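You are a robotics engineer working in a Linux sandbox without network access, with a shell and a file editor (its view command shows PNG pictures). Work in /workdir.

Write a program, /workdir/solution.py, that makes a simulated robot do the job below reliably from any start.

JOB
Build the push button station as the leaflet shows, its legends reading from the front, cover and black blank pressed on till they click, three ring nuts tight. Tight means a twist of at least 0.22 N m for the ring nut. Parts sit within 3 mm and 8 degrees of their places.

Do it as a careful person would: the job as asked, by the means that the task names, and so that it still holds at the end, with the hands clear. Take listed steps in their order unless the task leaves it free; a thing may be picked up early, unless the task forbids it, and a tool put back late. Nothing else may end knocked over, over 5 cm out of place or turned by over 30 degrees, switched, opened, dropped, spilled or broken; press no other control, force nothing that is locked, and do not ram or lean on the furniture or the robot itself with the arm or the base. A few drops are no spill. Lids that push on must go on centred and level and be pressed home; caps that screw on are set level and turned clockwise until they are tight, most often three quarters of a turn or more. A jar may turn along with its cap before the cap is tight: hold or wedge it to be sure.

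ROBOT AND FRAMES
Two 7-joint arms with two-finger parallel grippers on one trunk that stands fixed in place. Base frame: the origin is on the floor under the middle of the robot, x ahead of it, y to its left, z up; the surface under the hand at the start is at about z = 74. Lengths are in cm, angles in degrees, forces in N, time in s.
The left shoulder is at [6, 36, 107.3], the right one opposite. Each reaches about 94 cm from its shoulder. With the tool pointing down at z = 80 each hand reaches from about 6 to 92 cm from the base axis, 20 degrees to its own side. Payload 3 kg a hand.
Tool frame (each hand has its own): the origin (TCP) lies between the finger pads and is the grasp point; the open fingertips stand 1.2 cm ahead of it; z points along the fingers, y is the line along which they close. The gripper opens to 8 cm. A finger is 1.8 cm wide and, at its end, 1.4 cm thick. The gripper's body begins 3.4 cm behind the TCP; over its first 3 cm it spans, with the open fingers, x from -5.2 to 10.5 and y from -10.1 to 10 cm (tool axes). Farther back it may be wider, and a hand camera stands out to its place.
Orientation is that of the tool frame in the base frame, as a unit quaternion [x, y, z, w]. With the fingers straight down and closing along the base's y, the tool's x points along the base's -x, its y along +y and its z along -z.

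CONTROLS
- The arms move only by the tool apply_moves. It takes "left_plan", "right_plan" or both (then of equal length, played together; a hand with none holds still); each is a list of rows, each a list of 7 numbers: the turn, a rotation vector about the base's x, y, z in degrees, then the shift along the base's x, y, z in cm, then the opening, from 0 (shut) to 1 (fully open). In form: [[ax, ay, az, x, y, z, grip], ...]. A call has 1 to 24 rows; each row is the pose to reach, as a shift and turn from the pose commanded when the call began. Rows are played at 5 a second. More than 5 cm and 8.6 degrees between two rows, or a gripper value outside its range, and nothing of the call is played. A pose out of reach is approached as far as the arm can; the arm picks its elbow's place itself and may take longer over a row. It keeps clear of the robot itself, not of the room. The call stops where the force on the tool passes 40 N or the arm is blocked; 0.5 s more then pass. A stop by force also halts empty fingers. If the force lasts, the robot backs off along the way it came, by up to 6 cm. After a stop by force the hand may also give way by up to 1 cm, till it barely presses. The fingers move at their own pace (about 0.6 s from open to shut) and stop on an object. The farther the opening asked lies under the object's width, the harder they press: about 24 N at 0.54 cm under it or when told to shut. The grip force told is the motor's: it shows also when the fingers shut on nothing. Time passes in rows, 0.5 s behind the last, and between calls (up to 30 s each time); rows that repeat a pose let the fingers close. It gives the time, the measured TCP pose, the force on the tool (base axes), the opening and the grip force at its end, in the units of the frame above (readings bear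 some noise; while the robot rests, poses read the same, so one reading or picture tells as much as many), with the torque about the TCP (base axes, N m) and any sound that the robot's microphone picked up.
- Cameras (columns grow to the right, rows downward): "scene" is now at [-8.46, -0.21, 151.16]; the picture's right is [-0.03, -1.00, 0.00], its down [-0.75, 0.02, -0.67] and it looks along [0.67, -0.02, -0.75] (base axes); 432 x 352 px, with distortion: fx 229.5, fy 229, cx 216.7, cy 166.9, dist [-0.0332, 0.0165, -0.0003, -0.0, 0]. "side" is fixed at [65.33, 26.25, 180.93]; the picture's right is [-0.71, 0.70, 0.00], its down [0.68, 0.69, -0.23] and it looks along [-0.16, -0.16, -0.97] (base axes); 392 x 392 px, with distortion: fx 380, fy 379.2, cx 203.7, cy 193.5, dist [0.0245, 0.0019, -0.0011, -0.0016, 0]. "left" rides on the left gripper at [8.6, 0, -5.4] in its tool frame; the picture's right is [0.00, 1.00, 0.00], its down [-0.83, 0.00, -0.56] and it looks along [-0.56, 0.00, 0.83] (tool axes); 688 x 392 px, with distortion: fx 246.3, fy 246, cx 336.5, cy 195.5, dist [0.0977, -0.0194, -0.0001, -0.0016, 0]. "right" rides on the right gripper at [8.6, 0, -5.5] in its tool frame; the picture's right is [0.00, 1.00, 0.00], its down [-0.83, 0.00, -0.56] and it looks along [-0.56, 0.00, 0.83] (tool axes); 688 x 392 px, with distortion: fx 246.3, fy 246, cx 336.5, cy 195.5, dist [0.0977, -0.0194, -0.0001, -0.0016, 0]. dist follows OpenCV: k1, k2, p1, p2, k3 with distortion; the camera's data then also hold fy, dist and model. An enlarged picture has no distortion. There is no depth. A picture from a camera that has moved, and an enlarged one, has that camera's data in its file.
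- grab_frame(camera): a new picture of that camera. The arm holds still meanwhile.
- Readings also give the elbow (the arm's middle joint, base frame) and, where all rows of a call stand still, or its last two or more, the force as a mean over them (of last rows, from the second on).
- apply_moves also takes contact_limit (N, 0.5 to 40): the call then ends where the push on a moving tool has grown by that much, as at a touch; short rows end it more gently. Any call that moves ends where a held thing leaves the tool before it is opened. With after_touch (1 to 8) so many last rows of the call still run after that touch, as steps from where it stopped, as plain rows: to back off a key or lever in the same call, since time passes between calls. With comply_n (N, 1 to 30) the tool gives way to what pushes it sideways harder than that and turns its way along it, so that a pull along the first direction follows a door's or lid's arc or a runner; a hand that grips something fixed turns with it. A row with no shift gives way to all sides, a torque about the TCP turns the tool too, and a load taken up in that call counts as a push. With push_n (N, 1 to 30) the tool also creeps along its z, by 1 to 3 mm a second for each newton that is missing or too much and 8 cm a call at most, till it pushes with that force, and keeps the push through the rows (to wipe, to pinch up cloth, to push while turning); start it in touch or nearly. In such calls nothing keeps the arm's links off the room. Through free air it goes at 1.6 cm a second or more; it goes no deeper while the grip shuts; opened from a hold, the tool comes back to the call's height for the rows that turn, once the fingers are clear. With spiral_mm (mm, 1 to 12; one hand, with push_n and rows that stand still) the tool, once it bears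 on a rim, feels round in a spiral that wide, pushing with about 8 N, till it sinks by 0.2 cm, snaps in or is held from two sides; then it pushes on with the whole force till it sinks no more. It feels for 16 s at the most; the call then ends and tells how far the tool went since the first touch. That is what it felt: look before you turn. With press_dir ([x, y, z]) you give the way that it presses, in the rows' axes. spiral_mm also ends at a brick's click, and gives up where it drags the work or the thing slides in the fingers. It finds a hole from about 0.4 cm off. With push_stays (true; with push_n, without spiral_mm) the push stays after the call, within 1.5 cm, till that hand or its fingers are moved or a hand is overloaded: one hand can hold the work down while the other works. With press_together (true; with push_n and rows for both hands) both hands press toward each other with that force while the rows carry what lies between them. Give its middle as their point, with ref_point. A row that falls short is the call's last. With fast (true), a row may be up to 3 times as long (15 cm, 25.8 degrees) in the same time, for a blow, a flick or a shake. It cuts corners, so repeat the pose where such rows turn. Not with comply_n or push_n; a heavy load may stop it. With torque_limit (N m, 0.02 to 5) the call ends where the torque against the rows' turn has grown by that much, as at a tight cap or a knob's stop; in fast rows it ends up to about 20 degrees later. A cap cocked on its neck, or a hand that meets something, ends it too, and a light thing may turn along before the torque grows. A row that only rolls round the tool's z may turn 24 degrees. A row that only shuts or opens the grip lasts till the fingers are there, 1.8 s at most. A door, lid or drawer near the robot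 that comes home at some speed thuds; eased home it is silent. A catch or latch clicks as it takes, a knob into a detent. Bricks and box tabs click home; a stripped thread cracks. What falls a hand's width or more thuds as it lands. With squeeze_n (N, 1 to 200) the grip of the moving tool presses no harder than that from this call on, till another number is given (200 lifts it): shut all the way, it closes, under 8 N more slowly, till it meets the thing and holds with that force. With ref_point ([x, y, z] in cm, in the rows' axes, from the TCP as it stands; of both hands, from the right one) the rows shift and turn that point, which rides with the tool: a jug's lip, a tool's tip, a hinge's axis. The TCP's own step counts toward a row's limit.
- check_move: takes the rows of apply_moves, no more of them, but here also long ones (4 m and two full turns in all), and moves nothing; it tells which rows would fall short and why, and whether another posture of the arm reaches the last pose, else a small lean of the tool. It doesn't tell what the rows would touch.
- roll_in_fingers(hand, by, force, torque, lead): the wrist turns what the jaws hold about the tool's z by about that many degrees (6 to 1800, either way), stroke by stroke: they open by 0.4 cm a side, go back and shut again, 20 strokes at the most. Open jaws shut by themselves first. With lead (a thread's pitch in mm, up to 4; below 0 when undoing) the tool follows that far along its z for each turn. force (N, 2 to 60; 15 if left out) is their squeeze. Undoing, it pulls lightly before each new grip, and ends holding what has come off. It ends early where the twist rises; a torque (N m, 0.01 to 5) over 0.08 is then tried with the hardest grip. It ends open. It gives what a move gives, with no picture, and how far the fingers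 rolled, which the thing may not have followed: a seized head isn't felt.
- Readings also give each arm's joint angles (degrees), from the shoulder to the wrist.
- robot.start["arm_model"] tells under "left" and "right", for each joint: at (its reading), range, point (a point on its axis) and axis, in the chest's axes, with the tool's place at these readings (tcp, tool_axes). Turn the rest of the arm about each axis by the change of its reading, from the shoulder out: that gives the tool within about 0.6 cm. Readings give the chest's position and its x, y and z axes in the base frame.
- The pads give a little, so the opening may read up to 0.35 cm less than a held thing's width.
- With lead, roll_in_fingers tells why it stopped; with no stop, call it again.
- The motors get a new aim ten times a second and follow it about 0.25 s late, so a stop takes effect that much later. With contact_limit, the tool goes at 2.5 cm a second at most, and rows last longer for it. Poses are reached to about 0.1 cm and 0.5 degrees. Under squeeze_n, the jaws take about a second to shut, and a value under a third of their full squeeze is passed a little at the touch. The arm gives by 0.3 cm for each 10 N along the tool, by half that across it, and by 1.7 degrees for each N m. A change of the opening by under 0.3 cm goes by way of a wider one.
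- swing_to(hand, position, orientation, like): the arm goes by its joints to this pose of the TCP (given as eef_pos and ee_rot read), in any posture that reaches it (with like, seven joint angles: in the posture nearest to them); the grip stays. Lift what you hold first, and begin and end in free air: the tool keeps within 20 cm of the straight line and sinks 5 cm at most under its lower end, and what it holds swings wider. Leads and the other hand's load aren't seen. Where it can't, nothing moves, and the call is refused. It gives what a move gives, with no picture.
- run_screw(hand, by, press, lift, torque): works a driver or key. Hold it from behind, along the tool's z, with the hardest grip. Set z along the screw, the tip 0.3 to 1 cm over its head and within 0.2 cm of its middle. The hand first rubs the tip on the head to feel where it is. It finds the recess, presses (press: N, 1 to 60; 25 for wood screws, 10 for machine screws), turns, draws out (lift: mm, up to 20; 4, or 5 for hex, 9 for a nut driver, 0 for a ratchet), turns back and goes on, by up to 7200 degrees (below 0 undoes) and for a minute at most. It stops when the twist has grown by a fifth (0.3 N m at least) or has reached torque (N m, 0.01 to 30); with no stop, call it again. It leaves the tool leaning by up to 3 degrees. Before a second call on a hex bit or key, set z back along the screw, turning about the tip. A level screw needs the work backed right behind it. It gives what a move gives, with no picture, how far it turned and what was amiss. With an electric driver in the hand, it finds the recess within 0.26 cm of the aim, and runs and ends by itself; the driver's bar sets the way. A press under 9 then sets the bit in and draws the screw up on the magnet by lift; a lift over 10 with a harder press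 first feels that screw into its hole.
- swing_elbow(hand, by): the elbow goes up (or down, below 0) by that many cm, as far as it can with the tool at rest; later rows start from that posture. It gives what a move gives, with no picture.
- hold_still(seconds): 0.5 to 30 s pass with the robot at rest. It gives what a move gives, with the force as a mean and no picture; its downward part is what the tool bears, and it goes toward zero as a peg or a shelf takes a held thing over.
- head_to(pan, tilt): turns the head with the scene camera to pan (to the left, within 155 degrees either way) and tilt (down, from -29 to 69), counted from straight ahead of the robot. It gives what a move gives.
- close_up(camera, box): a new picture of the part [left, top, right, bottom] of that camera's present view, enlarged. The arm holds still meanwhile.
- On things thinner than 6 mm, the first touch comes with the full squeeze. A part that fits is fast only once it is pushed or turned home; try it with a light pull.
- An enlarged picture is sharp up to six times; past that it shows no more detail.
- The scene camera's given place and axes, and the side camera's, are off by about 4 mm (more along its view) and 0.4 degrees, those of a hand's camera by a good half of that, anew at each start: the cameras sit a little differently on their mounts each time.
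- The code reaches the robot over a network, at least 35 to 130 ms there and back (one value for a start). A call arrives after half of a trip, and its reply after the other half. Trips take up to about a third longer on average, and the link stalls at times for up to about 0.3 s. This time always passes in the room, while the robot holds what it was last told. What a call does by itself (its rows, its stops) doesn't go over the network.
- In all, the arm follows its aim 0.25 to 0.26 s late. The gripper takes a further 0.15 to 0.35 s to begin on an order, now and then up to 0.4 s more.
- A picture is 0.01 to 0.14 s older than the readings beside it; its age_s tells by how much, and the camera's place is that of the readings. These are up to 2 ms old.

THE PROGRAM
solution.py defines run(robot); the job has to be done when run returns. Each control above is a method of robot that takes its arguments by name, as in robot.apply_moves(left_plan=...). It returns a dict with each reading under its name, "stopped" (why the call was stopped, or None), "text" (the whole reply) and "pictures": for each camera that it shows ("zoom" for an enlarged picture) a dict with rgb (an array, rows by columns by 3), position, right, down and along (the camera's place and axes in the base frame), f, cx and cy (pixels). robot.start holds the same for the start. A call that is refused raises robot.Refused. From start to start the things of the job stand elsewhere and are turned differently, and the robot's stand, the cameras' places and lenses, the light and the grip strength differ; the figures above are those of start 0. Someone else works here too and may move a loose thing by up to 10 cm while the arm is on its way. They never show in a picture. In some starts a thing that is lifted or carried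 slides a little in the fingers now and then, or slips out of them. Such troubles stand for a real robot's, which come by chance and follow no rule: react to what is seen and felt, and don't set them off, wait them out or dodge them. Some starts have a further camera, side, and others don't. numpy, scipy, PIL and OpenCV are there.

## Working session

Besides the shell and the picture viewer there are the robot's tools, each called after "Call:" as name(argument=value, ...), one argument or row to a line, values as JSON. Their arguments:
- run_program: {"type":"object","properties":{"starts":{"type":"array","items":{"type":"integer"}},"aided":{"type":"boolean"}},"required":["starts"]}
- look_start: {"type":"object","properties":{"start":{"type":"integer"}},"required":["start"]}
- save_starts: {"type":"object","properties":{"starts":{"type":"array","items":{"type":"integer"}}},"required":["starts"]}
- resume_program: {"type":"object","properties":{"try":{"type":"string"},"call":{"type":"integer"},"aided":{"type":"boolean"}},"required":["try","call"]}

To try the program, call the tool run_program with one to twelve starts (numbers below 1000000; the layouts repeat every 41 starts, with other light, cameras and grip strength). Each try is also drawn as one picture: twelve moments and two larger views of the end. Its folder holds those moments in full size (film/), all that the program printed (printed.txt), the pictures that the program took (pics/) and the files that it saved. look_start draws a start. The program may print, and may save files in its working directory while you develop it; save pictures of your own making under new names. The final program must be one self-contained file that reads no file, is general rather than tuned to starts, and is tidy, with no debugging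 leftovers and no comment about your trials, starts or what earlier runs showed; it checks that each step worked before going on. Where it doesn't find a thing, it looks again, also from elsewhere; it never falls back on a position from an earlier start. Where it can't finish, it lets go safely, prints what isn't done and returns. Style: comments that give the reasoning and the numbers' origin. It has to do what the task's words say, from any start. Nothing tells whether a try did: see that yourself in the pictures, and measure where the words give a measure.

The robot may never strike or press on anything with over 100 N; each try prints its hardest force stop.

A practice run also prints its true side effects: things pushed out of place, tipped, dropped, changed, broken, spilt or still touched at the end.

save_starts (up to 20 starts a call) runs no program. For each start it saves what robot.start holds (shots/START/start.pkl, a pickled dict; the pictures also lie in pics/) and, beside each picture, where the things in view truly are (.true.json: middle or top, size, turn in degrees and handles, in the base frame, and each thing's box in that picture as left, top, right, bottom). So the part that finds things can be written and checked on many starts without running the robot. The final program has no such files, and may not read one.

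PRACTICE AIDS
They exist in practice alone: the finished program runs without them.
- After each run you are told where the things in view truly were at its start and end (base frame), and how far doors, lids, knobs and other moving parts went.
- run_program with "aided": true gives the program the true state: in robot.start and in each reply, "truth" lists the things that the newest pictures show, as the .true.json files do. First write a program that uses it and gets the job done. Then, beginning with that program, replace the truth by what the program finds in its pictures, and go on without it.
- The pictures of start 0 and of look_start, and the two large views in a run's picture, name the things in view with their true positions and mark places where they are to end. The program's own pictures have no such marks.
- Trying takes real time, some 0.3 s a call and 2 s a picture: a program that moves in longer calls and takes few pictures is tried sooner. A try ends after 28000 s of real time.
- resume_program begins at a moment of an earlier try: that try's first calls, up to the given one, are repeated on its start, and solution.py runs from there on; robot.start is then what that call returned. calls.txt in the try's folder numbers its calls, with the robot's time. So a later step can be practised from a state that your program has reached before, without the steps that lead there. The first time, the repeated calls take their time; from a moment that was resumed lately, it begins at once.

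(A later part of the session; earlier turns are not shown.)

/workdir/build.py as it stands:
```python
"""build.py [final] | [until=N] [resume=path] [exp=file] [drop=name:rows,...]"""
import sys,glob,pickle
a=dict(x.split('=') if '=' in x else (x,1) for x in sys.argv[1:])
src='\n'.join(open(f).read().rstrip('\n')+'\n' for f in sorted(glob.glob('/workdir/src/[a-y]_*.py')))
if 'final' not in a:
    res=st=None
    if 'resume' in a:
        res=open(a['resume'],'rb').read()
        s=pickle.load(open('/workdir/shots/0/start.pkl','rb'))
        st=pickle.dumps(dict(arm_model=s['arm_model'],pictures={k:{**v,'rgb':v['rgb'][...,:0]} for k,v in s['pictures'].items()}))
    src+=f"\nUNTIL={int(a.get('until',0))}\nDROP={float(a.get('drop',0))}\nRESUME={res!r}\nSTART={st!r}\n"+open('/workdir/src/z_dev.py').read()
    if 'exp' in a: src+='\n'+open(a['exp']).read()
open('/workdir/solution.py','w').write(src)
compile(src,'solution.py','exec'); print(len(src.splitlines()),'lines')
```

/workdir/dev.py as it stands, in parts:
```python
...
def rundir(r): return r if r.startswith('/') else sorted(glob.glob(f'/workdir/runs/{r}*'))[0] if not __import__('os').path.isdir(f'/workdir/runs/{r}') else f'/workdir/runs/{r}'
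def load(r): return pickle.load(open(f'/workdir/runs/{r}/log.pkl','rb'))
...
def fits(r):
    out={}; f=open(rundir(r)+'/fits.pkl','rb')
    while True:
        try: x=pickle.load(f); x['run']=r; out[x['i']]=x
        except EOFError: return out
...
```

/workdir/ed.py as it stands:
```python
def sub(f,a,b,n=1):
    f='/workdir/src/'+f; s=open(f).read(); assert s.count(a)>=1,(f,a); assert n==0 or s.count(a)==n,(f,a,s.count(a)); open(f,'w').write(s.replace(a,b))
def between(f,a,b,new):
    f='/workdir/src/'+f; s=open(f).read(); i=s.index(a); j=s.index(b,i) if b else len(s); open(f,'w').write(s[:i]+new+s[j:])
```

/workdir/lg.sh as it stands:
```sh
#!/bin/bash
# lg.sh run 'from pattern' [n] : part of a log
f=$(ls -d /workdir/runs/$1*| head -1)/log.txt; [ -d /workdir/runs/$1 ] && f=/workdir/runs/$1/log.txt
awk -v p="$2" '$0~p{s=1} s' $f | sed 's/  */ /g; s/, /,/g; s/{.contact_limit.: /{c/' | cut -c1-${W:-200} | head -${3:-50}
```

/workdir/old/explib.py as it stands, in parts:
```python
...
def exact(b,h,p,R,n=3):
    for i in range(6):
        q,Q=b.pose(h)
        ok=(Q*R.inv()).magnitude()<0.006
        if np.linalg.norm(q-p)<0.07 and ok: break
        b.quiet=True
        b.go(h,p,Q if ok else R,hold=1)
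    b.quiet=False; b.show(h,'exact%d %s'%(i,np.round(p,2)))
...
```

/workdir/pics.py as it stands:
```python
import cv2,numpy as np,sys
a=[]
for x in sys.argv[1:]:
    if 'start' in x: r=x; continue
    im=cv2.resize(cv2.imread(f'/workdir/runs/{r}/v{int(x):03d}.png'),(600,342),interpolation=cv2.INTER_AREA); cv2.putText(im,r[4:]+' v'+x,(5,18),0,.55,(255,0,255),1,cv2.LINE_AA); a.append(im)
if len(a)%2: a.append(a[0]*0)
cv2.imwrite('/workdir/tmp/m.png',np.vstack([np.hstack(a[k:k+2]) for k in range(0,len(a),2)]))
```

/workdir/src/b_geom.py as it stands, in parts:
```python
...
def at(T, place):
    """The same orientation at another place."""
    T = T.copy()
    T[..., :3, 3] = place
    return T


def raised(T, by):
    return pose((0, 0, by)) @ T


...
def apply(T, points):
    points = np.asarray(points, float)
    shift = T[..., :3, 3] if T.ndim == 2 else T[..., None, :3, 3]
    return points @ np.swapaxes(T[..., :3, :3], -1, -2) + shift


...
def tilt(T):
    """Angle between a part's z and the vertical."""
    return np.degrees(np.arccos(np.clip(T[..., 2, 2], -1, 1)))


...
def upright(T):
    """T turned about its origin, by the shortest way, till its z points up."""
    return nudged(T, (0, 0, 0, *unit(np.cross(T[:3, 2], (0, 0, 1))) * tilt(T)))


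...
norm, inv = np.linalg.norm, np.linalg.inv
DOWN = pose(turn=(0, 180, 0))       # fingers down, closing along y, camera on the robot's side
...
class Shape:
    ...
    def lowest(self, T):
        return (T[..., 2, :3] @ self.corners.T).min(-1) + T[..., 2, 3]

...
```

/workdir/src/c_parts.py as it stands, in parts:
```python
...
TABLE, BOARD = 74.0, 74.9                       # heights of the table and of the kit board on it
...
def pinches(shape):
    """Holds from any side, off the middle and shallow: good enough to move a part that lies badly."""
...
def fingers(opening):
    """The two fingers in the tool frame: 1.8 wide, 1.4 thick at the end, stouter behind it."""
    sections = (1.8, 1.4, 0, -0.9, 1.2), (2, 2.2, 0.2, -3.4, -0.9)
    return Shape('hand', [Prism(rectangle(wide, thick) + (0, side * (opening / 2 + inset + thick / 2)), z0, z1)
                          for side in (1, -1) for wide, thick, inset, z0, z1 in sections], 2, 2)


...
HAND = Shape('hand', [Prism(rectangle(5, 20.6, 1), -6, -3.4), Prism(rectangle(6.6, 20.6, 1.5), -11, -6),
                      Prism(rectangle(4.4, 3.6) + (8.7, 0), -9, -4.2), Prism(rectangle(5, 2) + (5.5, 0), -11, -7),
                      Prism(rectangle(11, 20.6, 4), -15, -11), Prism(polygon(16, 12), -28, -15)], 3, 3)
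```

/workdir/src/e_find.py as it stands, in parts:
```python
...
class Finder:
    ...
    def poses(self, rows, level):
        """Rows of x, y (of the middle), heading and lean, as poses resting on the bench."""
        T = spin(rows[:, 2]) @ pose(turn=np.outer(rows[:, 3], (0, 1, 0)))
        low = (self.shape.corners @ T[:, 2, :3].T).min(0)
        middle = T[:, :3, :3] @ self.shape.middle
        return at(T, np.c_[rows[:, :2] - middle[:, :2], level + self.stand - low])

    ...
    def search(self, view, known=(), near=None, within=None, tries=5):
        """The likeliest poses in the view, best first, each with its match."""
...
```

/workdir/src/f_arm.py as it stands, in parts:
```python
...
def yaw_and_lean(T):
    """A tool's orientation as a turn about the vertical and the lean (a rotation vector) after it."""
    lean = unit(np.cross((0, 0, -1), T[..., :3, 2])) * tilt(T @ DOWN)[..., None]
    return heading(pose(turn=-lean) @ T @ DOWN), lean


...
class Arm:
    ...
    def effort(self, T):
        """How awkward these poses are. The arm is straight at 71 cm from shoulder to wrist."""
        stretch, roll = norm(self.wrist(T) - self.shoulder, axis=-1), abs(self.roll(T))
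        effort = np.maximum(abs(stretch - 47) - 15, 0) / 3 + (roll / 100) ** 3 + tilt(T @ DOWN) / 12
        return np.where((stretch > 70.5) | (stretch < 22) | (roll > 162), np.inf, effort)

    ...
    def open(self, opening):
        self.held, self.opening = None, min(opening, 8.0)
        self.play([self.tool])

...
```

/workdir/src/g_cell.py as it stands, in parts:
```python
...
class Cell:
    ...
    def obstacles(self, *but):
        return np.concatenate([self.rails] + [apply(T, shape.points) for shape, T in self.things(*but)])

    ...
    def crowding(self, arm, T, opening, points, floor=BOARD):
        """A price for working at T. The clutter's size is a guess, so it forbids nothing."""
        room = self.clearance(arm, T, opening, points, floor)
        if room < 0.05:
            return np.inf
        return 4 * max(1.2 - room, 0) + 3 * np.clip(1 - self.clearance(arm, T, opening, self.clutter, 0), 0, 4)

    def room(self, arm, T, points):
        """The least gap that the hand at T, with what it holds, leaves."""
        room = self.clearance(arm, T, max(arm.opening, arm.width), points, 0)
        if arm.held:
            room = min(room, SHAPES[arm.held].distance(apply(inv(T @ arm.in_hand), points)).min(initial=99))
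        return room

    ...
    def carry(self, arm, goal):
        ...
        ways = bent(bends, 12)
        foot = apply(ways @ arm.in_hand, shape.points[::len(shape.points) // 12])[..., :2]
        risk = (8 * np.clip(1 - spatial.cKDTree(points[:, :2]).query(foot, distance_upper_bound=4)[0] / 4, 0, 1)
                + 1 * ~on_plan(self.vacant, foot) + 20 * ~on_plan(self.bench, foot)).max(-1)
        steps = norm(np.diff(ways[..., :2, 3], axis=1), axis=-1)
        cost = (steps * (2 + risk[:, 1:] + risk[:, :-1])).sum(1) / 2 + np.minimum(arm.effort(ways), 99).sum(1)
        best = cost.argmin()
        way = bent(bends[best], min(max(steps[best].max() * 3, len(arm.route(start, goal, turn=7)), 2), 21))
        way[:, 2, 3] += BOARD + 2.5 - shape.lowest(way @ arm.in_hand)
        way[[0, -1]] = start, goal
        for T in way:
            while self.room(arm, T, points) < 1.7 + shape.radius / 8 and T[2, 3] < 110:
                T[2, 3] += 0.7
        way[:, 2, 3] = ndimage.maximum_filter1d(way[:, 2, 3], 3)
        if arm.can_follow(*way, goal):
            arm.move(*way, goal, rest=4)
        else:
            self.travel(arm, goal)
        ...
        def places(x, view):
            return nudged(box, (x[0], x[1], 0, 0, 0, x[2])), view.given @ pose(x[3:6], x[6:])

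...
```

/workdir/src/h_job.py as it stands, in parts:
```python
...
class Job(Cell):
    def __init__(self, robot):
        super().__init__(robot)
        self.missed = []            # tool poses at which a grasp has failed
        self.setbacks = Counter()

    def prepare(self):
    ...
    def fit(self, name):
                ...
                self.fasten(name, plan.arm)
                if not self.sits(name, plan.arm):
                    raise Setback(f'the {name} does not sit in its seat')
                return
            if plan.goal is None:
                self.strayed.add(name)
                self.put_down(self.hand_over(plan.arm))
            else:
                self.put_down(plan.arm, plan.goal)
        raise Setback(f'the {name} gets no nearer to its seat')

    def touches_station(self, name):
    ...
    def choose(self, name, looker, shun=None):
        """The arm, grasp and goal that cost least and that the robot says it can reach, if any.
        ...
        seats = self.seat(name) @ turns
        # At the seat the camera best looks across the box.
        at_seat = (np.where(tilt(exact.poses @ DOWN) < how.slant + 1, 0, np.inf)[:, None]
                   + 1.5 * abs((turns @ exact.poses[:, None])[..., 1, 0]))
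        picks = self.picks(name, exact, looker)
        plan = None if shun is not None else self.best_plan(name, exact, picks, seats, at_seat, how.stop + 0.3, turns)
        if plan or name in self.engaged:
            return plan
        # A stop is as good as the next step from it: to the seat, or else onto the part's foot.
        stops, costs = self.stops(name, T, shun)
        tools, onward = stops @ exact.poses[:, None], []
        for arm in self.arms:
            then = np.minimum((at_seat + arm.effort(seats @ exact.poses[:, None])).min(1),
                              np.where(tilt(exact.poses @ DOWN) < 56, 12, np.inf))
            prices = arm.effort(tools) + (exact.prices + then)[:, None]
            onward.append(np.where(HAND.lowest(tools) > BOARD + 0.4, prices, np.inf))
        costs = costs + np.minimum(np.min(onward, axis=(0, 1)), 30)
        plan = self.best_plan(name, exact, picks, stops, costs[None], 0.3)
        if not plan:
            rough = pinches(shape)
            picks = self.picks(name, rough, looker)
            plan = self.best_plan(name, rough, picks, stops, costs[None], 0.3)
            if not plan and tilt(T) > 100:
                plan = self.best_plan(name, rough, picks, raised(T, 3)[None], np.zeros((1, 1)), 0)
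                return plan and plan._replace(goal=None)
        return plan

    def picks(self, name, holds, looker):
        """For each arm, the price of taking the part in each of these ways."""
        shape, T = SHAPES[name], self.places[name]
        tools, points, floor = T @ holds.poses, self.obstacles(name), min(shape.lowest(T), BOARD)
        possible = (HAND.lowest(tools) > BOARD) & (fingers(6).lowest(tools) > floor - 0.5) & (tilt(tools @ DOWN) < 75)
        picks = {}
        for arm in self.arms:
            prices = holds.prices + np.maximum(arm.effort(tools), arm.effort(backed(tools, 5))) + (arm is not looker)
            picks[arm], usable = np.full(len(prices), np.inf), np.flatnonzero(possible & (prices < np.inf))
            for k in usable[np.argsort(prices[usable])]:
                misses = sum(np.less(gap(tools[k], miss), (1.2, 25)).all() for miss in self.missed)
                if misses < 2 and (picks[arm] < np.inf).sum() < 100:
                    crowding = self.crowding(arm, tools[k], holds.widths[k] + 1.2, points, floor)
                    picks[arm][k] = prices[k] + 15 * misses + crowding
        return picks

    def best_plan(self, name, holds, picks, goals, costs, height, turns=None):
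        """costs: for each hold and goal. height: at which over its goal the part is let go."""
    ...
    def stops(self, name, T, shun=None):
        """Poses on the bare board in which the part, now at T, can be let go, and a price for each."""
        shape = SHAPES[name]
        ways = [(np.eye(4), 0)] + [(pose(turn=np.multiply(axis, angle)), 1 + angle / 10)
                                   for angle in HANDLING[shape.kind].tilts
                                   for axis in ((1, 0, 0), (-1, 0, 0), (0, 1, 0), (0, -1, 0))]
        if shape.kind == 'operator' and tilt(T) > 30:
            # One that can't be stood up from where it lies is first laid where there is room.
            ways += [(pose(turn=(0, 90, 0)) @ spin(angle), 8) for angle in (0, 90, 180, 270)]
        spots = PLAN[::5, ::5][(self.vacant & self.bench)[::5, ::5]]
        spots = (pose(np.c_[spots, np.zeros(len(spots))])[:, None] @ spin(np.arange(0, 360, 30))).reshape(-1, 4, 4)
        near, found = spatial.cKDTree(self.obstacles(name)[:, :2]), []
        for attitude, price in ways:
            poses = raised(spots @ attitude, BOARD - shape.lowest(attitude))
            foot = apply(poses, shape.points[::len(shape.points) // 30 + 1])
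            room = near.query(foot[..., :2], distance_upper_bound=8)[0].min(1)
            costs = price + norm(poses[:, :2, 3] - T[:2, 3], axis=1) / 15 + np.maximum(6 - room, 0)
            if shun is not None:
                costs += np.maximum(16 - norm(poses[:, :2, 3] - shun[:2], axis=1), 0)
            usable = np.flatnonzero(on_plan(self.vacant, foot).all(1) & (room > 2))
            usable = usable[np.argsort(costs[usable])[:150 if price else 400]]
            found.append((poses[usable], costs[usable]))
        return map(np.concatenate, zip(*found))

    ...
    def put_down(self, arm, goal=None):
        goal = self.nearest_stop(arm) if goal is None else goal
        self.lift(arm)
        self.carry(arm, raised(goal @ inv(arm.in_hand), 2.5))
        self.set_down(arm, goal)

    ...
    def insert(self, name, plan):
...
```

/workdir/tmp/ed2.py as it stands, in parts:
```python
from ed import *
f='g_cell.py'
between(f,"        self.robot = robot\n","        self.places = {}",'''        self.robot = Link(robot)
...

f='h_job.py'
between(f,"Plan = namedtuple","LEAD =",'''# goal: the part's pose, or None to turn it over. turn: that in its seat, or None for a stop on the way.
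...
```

```bash
cd /workdir && sed -n '/FIT green operator/,/FIT red operator/p' runs/035_start95/log.txt | grep -E "SETBACK|TEST|plan |MAKE_ROOM|DRAG|hunt#|HAND_OVER|PUT_DOWN" | sed 's/  */ /g' | cut -c1-210 | head -90
```

```text
[69 112s] plan right pick [41.15 26.2 79.97] y64.4 l0.0 w 2.98 place ('[52.69 5.26 80.61] y89.8 l0.0', 0) FINAL
[81 133s] SETBACK Setback the green operator slipped out of the fingers
[95 153s] hunt#39 green operator v[20, 21, 22] [0.64, 0.64, 0.64, 0.64, 0.64, 0.64, 0.63, 0.63, 0.03] [42.03 17.28 76.69] h-76.0 t87.7 err [-0.03 0.01 0.03] true y98.0 t88
[96 153s] plan right pick [42.17 16.11 78.76] y97.6 l12.7 w 3.5200000000000005 place ('[41.73 20.5 76.79] y180.0 l65.0', 10) STOPOVER
[102 184s] PUT_DOWN right (wall 184)
[105 190s] SETBACK Setback the green operator slipped out of the fingers
[121 215s] hunt#49 green operator v[25, 26, 27] [0.6, 0.6, 0.6, 0.58, 0.58, 0.58, 0.58, 0.06, 0.04] [43.56 20.31 76.7 ] h-127.1 t87.7 err [-0.03 -0.04 0.04] true y143.0 t88
[124 240s] plan left pick [47.37 17.42 76.89] y-37.1 l2.3 w 2.98 place ('[43.5 18.21 76.79] y-90.0 l0.0', 90) STOPOVER
[129 250s] PUT_DOWN left (wall 253)
[146 276s] hunt#57 green operator v[29, 30, 31] [0.66, 0.66, 0.66, 0.66, 0.65, 0.65, 0.64, 0.64, 0.63] [43.77 23.05 76.79] h178.8 t87.7 err [0.1 0.05 0.13] true y89.0 t88
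[147 276s] plan left pick [43.67 18.27 76.98] y-91.2 l2.3 w 2.98 place ('[43.5 18.21 76.79] y-90.0 l0.0', 90) STOPOVER
[154 302s] PUT_DOWN left (wall 320)
[170 326s] hunt#65 green operator v[33, 34, 35] [0.66, 0.66, 0.66, 0.66, 0.66, 0.66, 0.65, 0.65, 0.64] [43.54 23.06 76.75] h179.8 t87.6 err [0.13 0.06 0.1 ] true y90.0 t88
[171 326s] plan left pick [43.52 18.27 76.96] y-90.2 l2.4 w 2.98 place ('[43.5 18.21 76.79] y-90.0 l0.0', 90) STOPOVER
[178 352s] PUT_DOWN left (wall 379)
[194 376s] hunt#73 green operator v[37, 38, 39] [0.67, 0.67, 0.66, 0.66, 0.66, 0.65, 0.65, 0.65, 0.03] [43.59 23.17 76.77] h179.8 t87.6 err [0.08 0.08 0.12] true y90.0 t88
[195 376s] plan left pick [43.58 18.39 76.97] y-90.2 l2.4 w 2.98 place ('[43.5 18.21 76.79] y-90.0 l0.0', 90) STOPOVER
[201 400s] PUT_DOWN left (wall 422)
[217 424s] hunt#81 green operator v[41, 42, 43] [0.67, 0.67, 0.67, 0.65, 0.65, 0.65, 0.65, 0.65, 0.06] [43.49 23.04 76.75] h180.0 t87.5 err [0.09 0.04 0.1 ] true y91.0 t88
[218 424s] plan left pick [43.48 18.25 76.96] y-90.0 l2.5 w 2.98 place ('[43.5 18.21 76.79] y-90.0 l0.0', 90) STOPOVER
[225 448s] PUT_DOWN left (wall 463)
[231 458s] SETBACK Setback the green operator gets no nearer to its seat
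[245 478s] hunt#91 green operator v[46, 47, 48] [0.66, 0.66, 0.66, 0.66, 0.65, 0.65, 0.65, 0.65, 0.5] [43.52 23.05 76.74] h179.9 t87.4 err [0.01 0.05 0.09] true y90.0 t88
[246 478s] plan left pick [43.51 18.26 76.96] y-90.1 l2.7 w 2.98 place ('[43.5 18.21 76.79] y-90.0 l0.0', 90) STOPOVER
[251 501s] PUT_DOWN left (wall 509)
[267 525s] hunt#99 green operator v[50, 51, 52] [0.66, 0.66, 0.66, 0.66, 0.64, 0.64, 0.64, 0.64, 0.64] [43.52 23.14 76.76] h-179.6 t87.4 err [0.05 0.04 0.12] true y91.0 t88
[268 525s] plan left pick [43.56 18.36 76.98] y-89.6 l2.6 w 2.98 place ('[43.5 18.21 76.79] y-90.0 l0.0', 90) STOPOVER
[275 551s] PUT_DOWN left (wall 559)
[291 575s] hunt#107 green operator v[54, 55, 56] [0.67, 0.67, 0.67, 0.67, 0.67, 0.67, 0.65, 0.65, 0.03] [43.45 23.06 76.75] h-179.9 t87.7 err [0.06 0.07 0.08] true y91.0 t88
[292 575s] plan left pick [43.46 18.28 76.94] y-89.9 l2.3 w 2.98 place ('[43.5 18.21 76.79] y-90.0 l0.0', 90) STOPOVER
[299 600s] PUT_DOWN left (wall 611)
[315 624s] hunt#115 green operator v[58, 59, 60] [0.68, 0.67, 0.67, 0.67, 0.67, 0.67, 0.65, 0.65, 0.03] [43.51 23.13 76.78] h179.7 t87.7 err [0.1 0.03 0.12] true y90.0 t88
[316 624s] plan left pick [43.49 18.34 76.98] y-90.3 l2.3 w 2.98 place ('[43.5 18.21 76.79] y-90.0 l0.0', 90) STOPOVER
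[322 648s] PUT_DOWN left (wall 650)
[338 672s] hunt#123 green operator v[62, 63, 64] [0.68, 0.68, 0.68, 0.68, 0.68, 0.67, 0.66, 0.66, 0.66] [43.57 23.18 76.77] h-179.8 t87.6 err [ 0.08 -0.02 0.11] true y91.0 t88
[339 672s] plan left pick [43.59 18.39 76.97] y-89.8 l2.4 w 2.98 place ('[43.5 18.21 76.79] y-90.0 l0.0', 90) STOPOVER
[345 696s] PUT_DOWN left (wall 692)
[351 706s] SETBACK Setback the green operator gets no nearer to its seat
[365 726s] hunt#133 green operator v[67, 68, 69] [0.67, 0.67, 0.67, 0.67, 0.67, 0.67, 0.67, 0.65, 0.65] [43.64 23.06 76.75] h-179.9 t87.3 err [0.05 0.06 0.11] true y91.0 t88
[366 726s] plan left pick [43.65 18.27 76.98] y-89.8 l2.7 w 2.98 place ('[43.5 18.21 76.79] y-90.0 l0.0', 90) STOPOVER
[372 750s] PUT_DOWN left (wall 744)
[388 775s] hunt#141 green operator v[71, 72, 73] [0.67, 0.67, 0.67, 0.67, 0.66, 0.65, 0.65, 0.64, 0.58] [43.57 23.01 76.78] h-179.9 t87.4 err [0.07 0.01 0.13] true y91.0 t88
[389 775s] plan left pick [43.58 18.22 77. ] y-89.9 l2.6 w 2.98 place ('[43.5 18.21 76.79] y-90.0 l0.0', 90) STOPOVER
[395 801s] PUT_DOWN left (wall 786)
[411 825s] hunt#149 green operator v[75, 76, 77] [0.66, 0.66, 0.66, 0.66, 0.66, 0.66, 0.66, 0.66, 0.65] [43.64 23.01 76.79] h-179.8 t87.7 err [0.06 0.01 0.12] true y91.0 t88
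[412 825s] plan left pick [43.66 18.23 76.98] y-89.8 l2.3 w 2.98 place ('[43.5 18.21 76.79] y-90.0 l0.0', 90) STOPOVER
[419 850s] PUT_DOWN left (wall 827)
[435 874s] hunt#157 green operator v[79, 80, 81] [0.67, 0.66, 0.66, 0.66, 0.66, 0.66, 0.66, 0.65, 0.65] [43.58 23.02 76.76] h0.2 t87.6 err [0.09 0.03 0.1 ] true y91.0 t88
[436 874s] plan left pick [43.6 18.24 76.96] y-89.8 l2.5 w 2.98 place ('[53.4 26.35 76.79] y-60.0 l0.0', 90) STOPOVER
[438 891s] SETBACK Setback the green operator is no longer where it was
[452 912s] hunt#165 green operator v[84, 85, 86] [0.65, 0.65, 0.64, 0.64, 0.64, 0.64, 0.64, 0.3, 0.0] [46.25 18.24 76.79] h-170.4 t87.7 err [ 0.02 -0.01 0.13] true y100.0 t88
[456 936s] plan right pick [46.47 16.98 79.3 ] y99.5 l12.7 w 3.5200000000000005 place ('[41.32 20.5 76.98] y180.0 l65.0', 10) STOPOVER
[463 950s] PUT_DOWN right (wall 916)
[466 956s] SETBACK Setback the green operator slipped out of the fingers
[482 982s] hunt#175 green operator v[89, 90, 91] [0.6, 0.6, 0.6, 0.6, 0.6, 0.6, 0.6, 0.58, 0.05] [42.94 20. 76.7 ] h-110.3 t87.9 err [-0.07 0.02 0.03] true y159.0 t88
[485 1006s] plan left pick [47.43 18.33 76.88] y-20.3 l2.2 w 2.98 place ('[43.5 18.21 76.79] y-90.0 l0.0', 90) STOPOVER
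[491 1017s] PUT_DOWN left (wall 966)
[508 1044s] hunt#183 green operator v[93, 94, 95] [0.65, 0.65, 0.65, 0.65, 0.65, 0.63, 0.63, 0.63, 0.11] [43.65 23.06 76.78] h178.8 t87.8 err [0.08 0.06 0.11] true y89.0 t88
[509 1044s] plan left pick [43.55 18.27 76.96] y-91.2 l2.2 w 2.98 place ('[43.5 18.21 76.79] y-90.0 l0.0', 90) STOPOVER
[514 1068s] PUT_DOWN left (wall 1008)
[530 1092s] hunt#191 green operator v[97, 98, 99] [0.65, 0.65, 0.65, 0.65, 0.65, 0.65, 0.65, 0.65, 0.65] [43.54 23.05 76.78] h-179.9 t87.4 err [0.05 0.05 0.13] true y91.0 t88
[531 1092s] plan left pick [43.55 18.26 76.99] y-89.9 l2.6 w 2.98 place ('[43.5 18.21 76.79] y-90.0 l0.0', 90) STOPOVER
[537 1116s] PUT_DOWN left (wall 1045)
[553 1140s] hunt#199 green operator v[101, 102, 103] [0.66, 0.66, 0.66, 0.66, 0.66, 0.66, 0.66, 0.64, 0.02] [43.48 23.12 76.76] h179.8 t87.6 err [0.07 0.02 0.11] true y90.0 t88
[554 1140s] plan left pick [43.47 18.33 76.96] y-90.2 l2.4 w 2.98 place ('[43.5 18.21 76.79] y-90.0 l0.0', 90) STOPOVER
[560 1164s] PUT_DOWN left (wall 1083)
[576 1188s] hunt#207 green operator v[105, 106, 107] [0.66, 0.66, 0.66, 0.65, 0.65, 0.65, 0.65, 0.65, 0.63] [43.62 23.04 76.77] h-0.1 t87.6 err [0.11 0.05 0.11] true y91.0 t88
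[577 1188s] plan left pick [43.61 18.26 76.97] y-90.1 l2.4 w 2.98 place ('[53.4 26.35 76.79] y-60.0 l0.0', 90) STOPOVER
[582 1212s] PUT_DOWN left (wall 1120)
[589 1223s] SETBACK Setback the green operator gets no nearer to its seat
[603 1242s] hunt#217 green operator v[110, 111, 112] [0.62, 0.62, 0.62, 0.62, 0.62, 0.61, 0.61, 0.61, 0.6] [51.1 30.54 76.8 ] h30.4 t87.9 err [0.02 0.01 0.12] true y121.0 t88
[607 1262s] plan left pick [53.79 25.96 77. ] y-59.6 l32.9 w 2.98 place ('[54.3 27.54 80.44] y-30.0 l45.0', 10) STOPOVER
[614 1274s] PUT_DOWN left (wall 1167)
[632 1304s] hunt#226 green operator v[114, 115, 116] [0.65, 0.65, 0.64, 0.64, 0.64, 0.63, 0.63, 0.63, 0.63] [53.64 27.83 75.03] h-29.4 t0.2 err [0.04 0.02 0.13] true y150.0 t0
[633 1304s] plan left pick [53.63 27.82 80.12] y-29.4 l0.2 w 2.98 place ('[52.52 5.08 80.61] y-90.5 l0.0', 0) FINAL
```

```bash
cd /workdir && W=170 ./lg.sh 035_start95 '^.96 153s' 16; W=170 ./lg.sh 035_start95 '^.456 936s' 16; grep -h -A14 "plan .* w [^2]" runs/03[135]*/log.txt | grep -E "plan|SETBACK|set_down.feel|put_down.feel" | grep -A1 -E "w (3.5|3.3|3.7[0-9]|6\.)" | sed 's/  */ /g' | cut -c1-150 | head -30; ./py pics.py 035_start95 20 23
```

```text
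[96 153s] plan right pick [42.17 16.11 78.76] y97.6 l12.7 w 3.5200000000000005 place ('[41.73 20.5 76.79] y180.0 l65.0',10) STOPOVER
[96 153s] GRIP green operator (wall 177)
[97 178s] travel.move r 24 [42.25 14.67 85.12] y97.7 l12.7 F [-0.2,-0.1,0.4] Tz 0.02 w 4.69 J [29,31,25,118,-7,25,-42] 
[98 178s] picture v23 tool differs [-0.1 0.06 0.01] 0.14
[98 178s] fit#40 grip green operator v[23] q0.63 d[-0. -0.03 0.04] r[-0.37 0.23 -0.08] -> [42.03 17.24 76.71] h-82.9 t87.4 err [-0.03 -0.02 0.07] true y98.0 t88
[98 178s] fit#41 best_fit green operator v[20,21,22,23] q0.67 d[-0. -0. 0.01] r[-0.12 0.15 -0.08] -> [42.03 17.27 76.69] h-80.4 t87.6 err [-0.03 0. 0.03] true y98.0 t88
[98 178s] fit#42 wide green operator v[20,21,22,23] q0.67 d[-0. -0. 0.01] r[-0.12 0.16 -0.07] -> [42.03 17.27 76.69] h-80.5 t87.6 err [-0.03 0. 0.04] true y98.0 t88
[99 179s] grip.move r 2 [42.18 15.3 82.19] y97.3 l12.9 F [0.1,0.4,0.0] Tz -0.01 w 4.69 
[100 181s] grip.feel r 9 {c4} [42.33 16.18 78.8 ] y97.3 l12.9 F [-0.5,-0.4,0.9] Tz 0.01 w 4.69 
[101 182s] grip.settle r 2 [42.15 16.15 78.78] y97.7 l12.3 F [0.5,-0.4,1.3] Tz -0.03 w 4.69 
[102 184s] take.shut r 1 {'squeeze_n': 200} [42.17 16.14 78.76] y97.7 l12.3 F [0.1,0.1,0.2] Tz 0.0 w 3.56 g35.9 
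[102 184s] PUT_DOWN right (wall 184)
[103 185s] lift.feel r 5 {c8} [42.2 16.12 81.24] y97.7 l12.3 F [-0.1,0.5,-0.6] Tz 0.02 w 3.56 
[105 190s] carry.move r 24 [41.59 19.46 81.06] y154.1 l43.7 F [-0.8,0.7,0.2] Tz -0.05 w 0.01 STOP row 17 (right hand): the held thing left the tool 
[105 190s] SETBACK Setback the green operator slipped out of the fingers
[105 190s] FREE_HANDS (wall 188)
[456 936s] plan right pick [46.47 16.98 79.3 ] y99.5 l12.7 w 3.5200000000000005 place ('[41.32 20.5 76.98] y180.0 l65.0',10) STOPOVER
[456 936s] GRIP green operator (wall 907)
[457 941s] travel.move r 24 [54.82 1.11 88.61] y85.4 l11.0 F [-0.3,-0.2,0.4] Tz 0.02 w 4.68 J [21,24,16,117,6,34,-56] 
[458 944s] travel.move r 8 [46.72 15.57 85.69] y99.5 l12.7 F [0.2,0.7,-0.1] Tz 0.01 w 4.68 J [32,34,19,110,0,31,-52] 
[459 944s] picture v87 tool differs [-0.1 0.08 -0.02] 0.09
[459 944s] fit#166 grip green operator v[87] q0.64 d[-0.09 0. -0.11] r[-0.36 -0.17 0.34] -> [46.14 18.23 76.66] h-170.1 t87.3 err [-0.07 -0.01 0.02] true y100.0 t88
[459 944s] fit#167 best_fit green operator v[84,85,86,87] q0.62 d[-0.05 -0.03 -0.02] r[ 0.06 -1.35 -0.28] -> [46.23 18.21 76.77] h-170.7 t87.6 err [-0.03 -0.05 0.11] true
[459 944s] fit#168 wide green operator v[84,85,86,87] q0.62 d[-0.05 -0.03 -0.02] r[ 0.05 -1.49 -0.26] -> [46.23 18.21 76.76] h-170.7 t87.5 err [-0.03 -0.05 0.11] true y10
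[460 945s] grip.move r 2 [46.56 16.22 82.72] y99.2 l12.5 F [-0.4,-0.3,-0.1] Tz -0.01 w 4.68 
[461 947s] grip.feel r 9 {c4} [46.25 16.93 79.06] y99.5 l12.4 F [-0.6,-0.1,0.0] Tz 0.06 w 4.68 
[462 948s] grip.settle r 2 [46.32 16.94 79.2 ] y99.8 l12.8 F [0.3,-0.1,-0.9] Tz -0.01 w 4.68 
[463 950s] take.shut r 1 {'squeeze_n': 200} [46.34 16.94 79.23] y99.8 l13.0 F [-0.5,-0.3,-0.1] Tz -0.02 w 3.55 g35.4 
[463 950s] PUT_DOWN right (wall 916)
[464 952s] lift.feel r 5 {c8} [46.36 17.11 81.69] y99.8 l13.0 F [-0.4,0.0,-1.0] Tz 0.01 w 3.55 
[466 956s] carry.move r 24 [40.8 20.14 81.4 ] y157.3 l46.5 F [0.4,0.5,-0.2] Tz -0.02 w 0.0 STOP row 18 (right hand): the held thing left the tool 
[466 956s] SETBACK Setback the green operator slipped out of the fingers
[507 1045s] plan right pick [47.55 6.42 80.3 ] y95.8 l3.1 w 3.7999999999999994 place ('[45.33 18.39 76.41] y150.0 l40.0', 20) STOPOVER
[510 1052s] SETBACK Setback the white nut is no longer where it was
--
[553 1170s] plan right pick [46.73 6.02 79.85] y103.2 l10.7 w 3.7999999999999994 place ('[45.33 15.89 76.41] y150.0 l40.0', 20) STOPOVER
[558 1180s] SETBACK Setback a finger met something on the way to the white nut
--
[602 1290s] plan right pick [45.14 5.83 79.71] y98.6 l2.5 w 3.7999999999999994 place ('[47.83 15.89 76.41] y150.0 l40.0', 20) STOPOVER
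[607 1300s] SETBACK Setback a finger met something on the way to the white nut
--
[132 209s] plan left pick [42.63 -2.77 81.25] y-90.1 l6.8 w 3.52 place ('[46. 30.4 79.07] y-90.0 l15.0', 90) STOPOVER
[208 354s] plan left pick [54.78 2.04 77.51] y-90.0 l0.4 w 5.59 place ('[42.94 2.02 80.1 ] y-89.9 l0.0', 0) FINAL
--
[617 1077s] put_down.feel l 15 {'contact_limit': 3} [ 51.06 -17.05 77.21] y-89.7 l20.1 F [0.1, -0.6, -0.1] Tz 0.0 w 3.71 STOP row 12 (left hand): cont
[633 1105s] plan right pick [ 51.02 -17.1 77.06] y85.8 l0.7 w 3.8 place ('[42.49 -7.82 81.13] y0.1 l0.0', 0) FINAL
--
[690 1396s] put_down.feel r 15 {'contact_limit': 3} [ 58.5 -31.86 76.57] y59.7 l20.2 F [-0.6, -1.1, 1.0] Tz 0.02 w 3.71 STOP row 12 (right hand): cont
[704 1417s] plan right pick [ 58.52 -31.84 76.28] y104.4 l0.9 w 3.8 place ('[47.55 -4.65 81.43] y45.2 l0.0', 0) FINAL
--
[552 1057s] set_down.feel r 16 {'contact_limit': 3} [ 58.66 -27.2 76.48] y89.8 l20.2 F [-0.4, -1.1, -1.3] Tz -0.04 w 3.73 STOP row 13 (right hand): co
[567 1078s] plan right pick [ 58.58 -26.96 76.29] y89.9 l0.7 w 3.8 place ('[ 47.62 -11.23 81.43] y-0.6 l0.0', 0) FINAL
--
[96 153s] plan right pick [42.17 16.11 78.76] y97.6 l12.7 w 3.5200000000000005 place ('[41.73 20.5 76.79] y180.0 l65.0', 10) STOPOVER
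[105 190s] SETBACK Setback the green operator slipped out of the fingers
[456 936s] plan right pick [46.47 16.98 79.3 ] y99.5 l12.7 w 3.5200000000000005 place ('[41.32 20.5 76.98] y180.0 l65.0', 10) STOPOVER
[690 1402s] plan left pick [64.92 2.01 77.51] y-90.2 l0.4 w 5.59 place ('[53.1 2.01 80.1 ] y-90.4 l0.0', 0) FINAL
```

View /workdir/tmp/m.png

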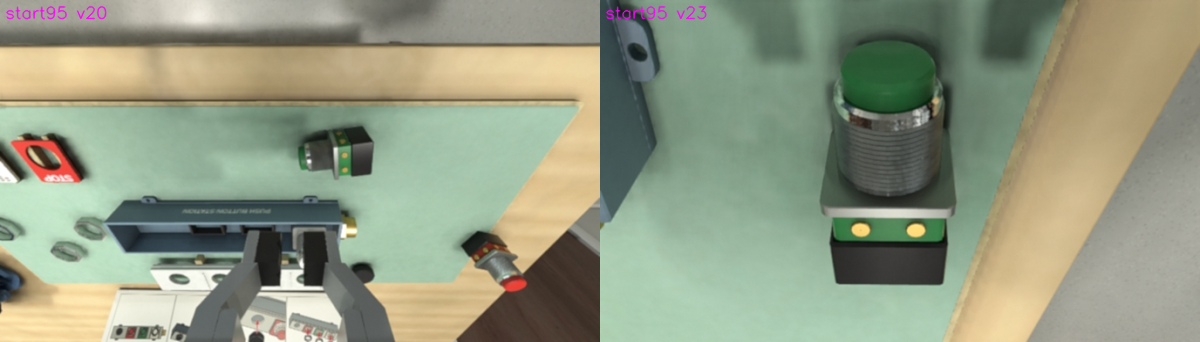

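```bash
cd /workdir && cat > tmp/p.py <<'EOF'
import sys; sys.path.insert(0,'/workdir')
from ed import *
between('h_job.py','''        # A stop is as good as the next step from it''','''    def picks(self''','''        stops, costs = self.stops(name, T, shun)
        costs = costs + self.onward(name, exact, stops, [at_seat + arm.effort(seats @ exact.poses[:, None])
                                                         for arm in self.arms])
        plan = self.best_plan(name, exact, picks, stops, costs[None], 0.3)
        if not plan:
            # A pinch is too weak to stand an operator up, so that one is only laid elsewhere.
            rough, costs = pinches(shape), costs + 25 * (tilt(stops) < 60)
            picks = self.picks(name, rough, looker)
            plan = self.best_plan(name, rough, picks, stops, costs[None], 0.3)
            if not plan and tilt(T) > 100:
                plan = self.best_plan(name, rough, picks, raised(T, 3)[None], np.zeros((1, 1)), 0)
                return plan and plan._replace(goal=None)
        return plan

    def onward(self, name, holds, stops, at_seat):
        """A stop is as good as the next step from it: to the seat (at_seat: each arm's prices), or onto the foot."""
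        tools, points, best = stops @ holds.poses[:, None], self.obstacles(name), np.full(len(stops), 30.0)
        for arm, seated in zip(self.arms, at_seat):
            then = np.minimum(seated.min(1), np.where(tilt(holds.poses @ DOWN) < 56, 12, np.inf))
            prices = arm.effort(tools) + (holds.prices + then)[:, None]
            prices[HAND.lowest(tools) < BOARD + 0.4] = np.inf
            ways, prices = prices.argmin(0), prices.min(0)
            # To stand a part up, the hand leans far over it and needs much room.
            for j in np.flatnonzero((tilt(stops) > 60) & (prices < best)):
                prices[j] += self.crowding(arm, tools[ways[j], j], holds.widths[ways[j]] + 1.2, points)
            best = np.minimum(best, prices)
        return best

''')
sub('h_job.py','''            if shun is not None:
                costs += np.maximum(16 - norm(poses[:, :2, 3] - shun[:2], axis=1), 0)
''','''            for place in [shun] * (shun is not None) + self.lain * int(tilt(attitude) > 60):
                costs += np.maximum(16 - norm(poses[:, :2, 3] - place[:2], axis=1), 0)
''')
sub('h_job.py','''        self.setbacks = Counter()
''','''        self.lain = []              # places from which a lying operator could not be stood up
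        self.setbacks = Counter()
''')
sub('h_job.py','''            else:
                self.put_down(plan.arm, plan.goal)
        raise Setback''','''            else:
                self.lain += [self.places[name][:3, 3]] * int(tilt(plan.goal) > 60)
                self.put_down(plan.arm, plan.goal)
        raise Setback''')
sub('g_cell.py','''        way[:, 2, 3] += BOARD + 2.5 - shape.lowest(way @ arm.in_hand)
''','''        # A part that slips has to get clear of the fingers before it lands, or it wedges under them.
        heights = apply(way @ arm.in_hand, shape.corners)[..., 2]
        way[:, 2, 3] += BOARD + np.maximum(2.5 - heights.min(1), np.ptp(heights, axis=1) + 0.5 - fingers(4).lowest(way))
''')
EOF
./py tmp/p.py; ls runs/035_start95/state* | tr '\n' ' '; cat > mock.py <<'EOF'
from dev import *
class R:
    Refused=RuntimeError
    start=pickle.load(open('/workdir/shots/0/start.pkl','rb'))
def job_at(run,n):
    j=Job(R()); st=pickle.load(open(f'{rundir(run)}/state{n}.pkl','rb'))
    for a,(a.correction,a.opening,a.mount,a.lens) in zip(j.arms,st.pop('arms')): pass
    j.robot.catches=st.pop('catches'); j.__dict__.update(st); j.reaches=lambda *a:True
    return j
def tp(T): y,l=yaw_and_lean(T); return f"{T[:3,3]} y{y:.0f} l{norm(l):.0f}"
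EOF
cat > tmp/c.py <<'EOF'
from mock import *
import re
n=sorted(int(re.search(r'state(\d+)',f)[1]) for f in glob.glob('/workdir/runs/035_start95/state*'))
j=job_at('035_start95',[k for k in n if k>225][0]); name='green operator'
F=fits('035_start95')
for i in (39,49,57,165):
    j.places[name]=F[i]['R']; j.lain=[]
    for step in range(5):
        t=time.time(); T=j.places[name]; p=j.choose(name,j.arms[0])
        if not p: print('none'); break
        print(i,f'{time.time()-t:.1f}s',p.arm.side,'pick',tp(T@p.grasp),round(p.width,2),'place',tp(p.goal@p.grasp),round(tilt(p.goal)),p.turn is not None)
        if p.turn is not None: break
        if tilt(p.goal)>60: j.lain.append(T[:3,3])
        j.places[name]=p.goal if tilt(p.goal)>60 else at(upright(p.goal),(*p.goal[:2,3],BOARD))
EOF
./py tmp/c.py
```

```text
runs/035_start95/state1003.pkl runs/035_start95/state1079.pkl runs/035_start95/state112.pkl runs/035_start95/state1154.pkl runs/035_start95/state235.pkl runs/035_start95/state35.pkl runs/035_start95/state355.pkl runs/035_start95/state442.pkl runs/035_start95/state473.pkl runs/035_start95/state593.pkl runs/035_start95/state64.pkl runs/035_start95/state656.pkl runs/035_start95/state686.pkl runs/035_start95/state712.pkl runs/035_start95/state735.pkl runs/035_start95/state776.pkl runs/035_start95/state795.pkl runs/035_start95/state852.pkl runs/035_start95/state86.pkl runs/035_start95/state887.pkl runs/035_start95/state913.pkl runs/035_start95/state986.pkl 39 8.3s left pick [42.155 16.28  77.113] y-82 l2 3.52 place [50.117 24.99  77.165] y-150 l0 90 False
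39 0.0s left pick [46.341 22.81  76.785] y-150 l60 2.98 place [52.723  5.238 80.9  ] y-0 l30 0 True
49 3.5s left pick [47.373 17.424 76.894] y-37 l2 2.98 place [51.21  25.5   76.785] y180 l0 90 False
49 0.1s right pick [50.621 25.5   76.785] y180 l60 2.98 place [52.723  5.238 80.9  ] y-0 l30 0 True
57 4.0s left pick [43.674 18.266 76.983] y-91 l2 2.98 place [51.21  25.5   76.785] y180 l0 90 False
57 0.1s right pick [50.621 25.5   76.785] y180 l60 2.98 place [52.723  5.238 80.9  ] y-0 l30 0 True
165 6.3s left pick [46.417 17.281 78.109] y-80 l2 3.52 place [50.117 24.99  78.065] y-150 l0 90 False
165 0.0s left pick [46.341 22.81  76.785] y-150 l60 2.98 place [52.723  5.238 80.9  ] y-0 l30 0 True
```

```bash
cd /workdir && python3 build.py drop=0.3; rm -rf runs/0[01]*/ runs/02[0-5]*/pics
```

```text
2234 lines
```

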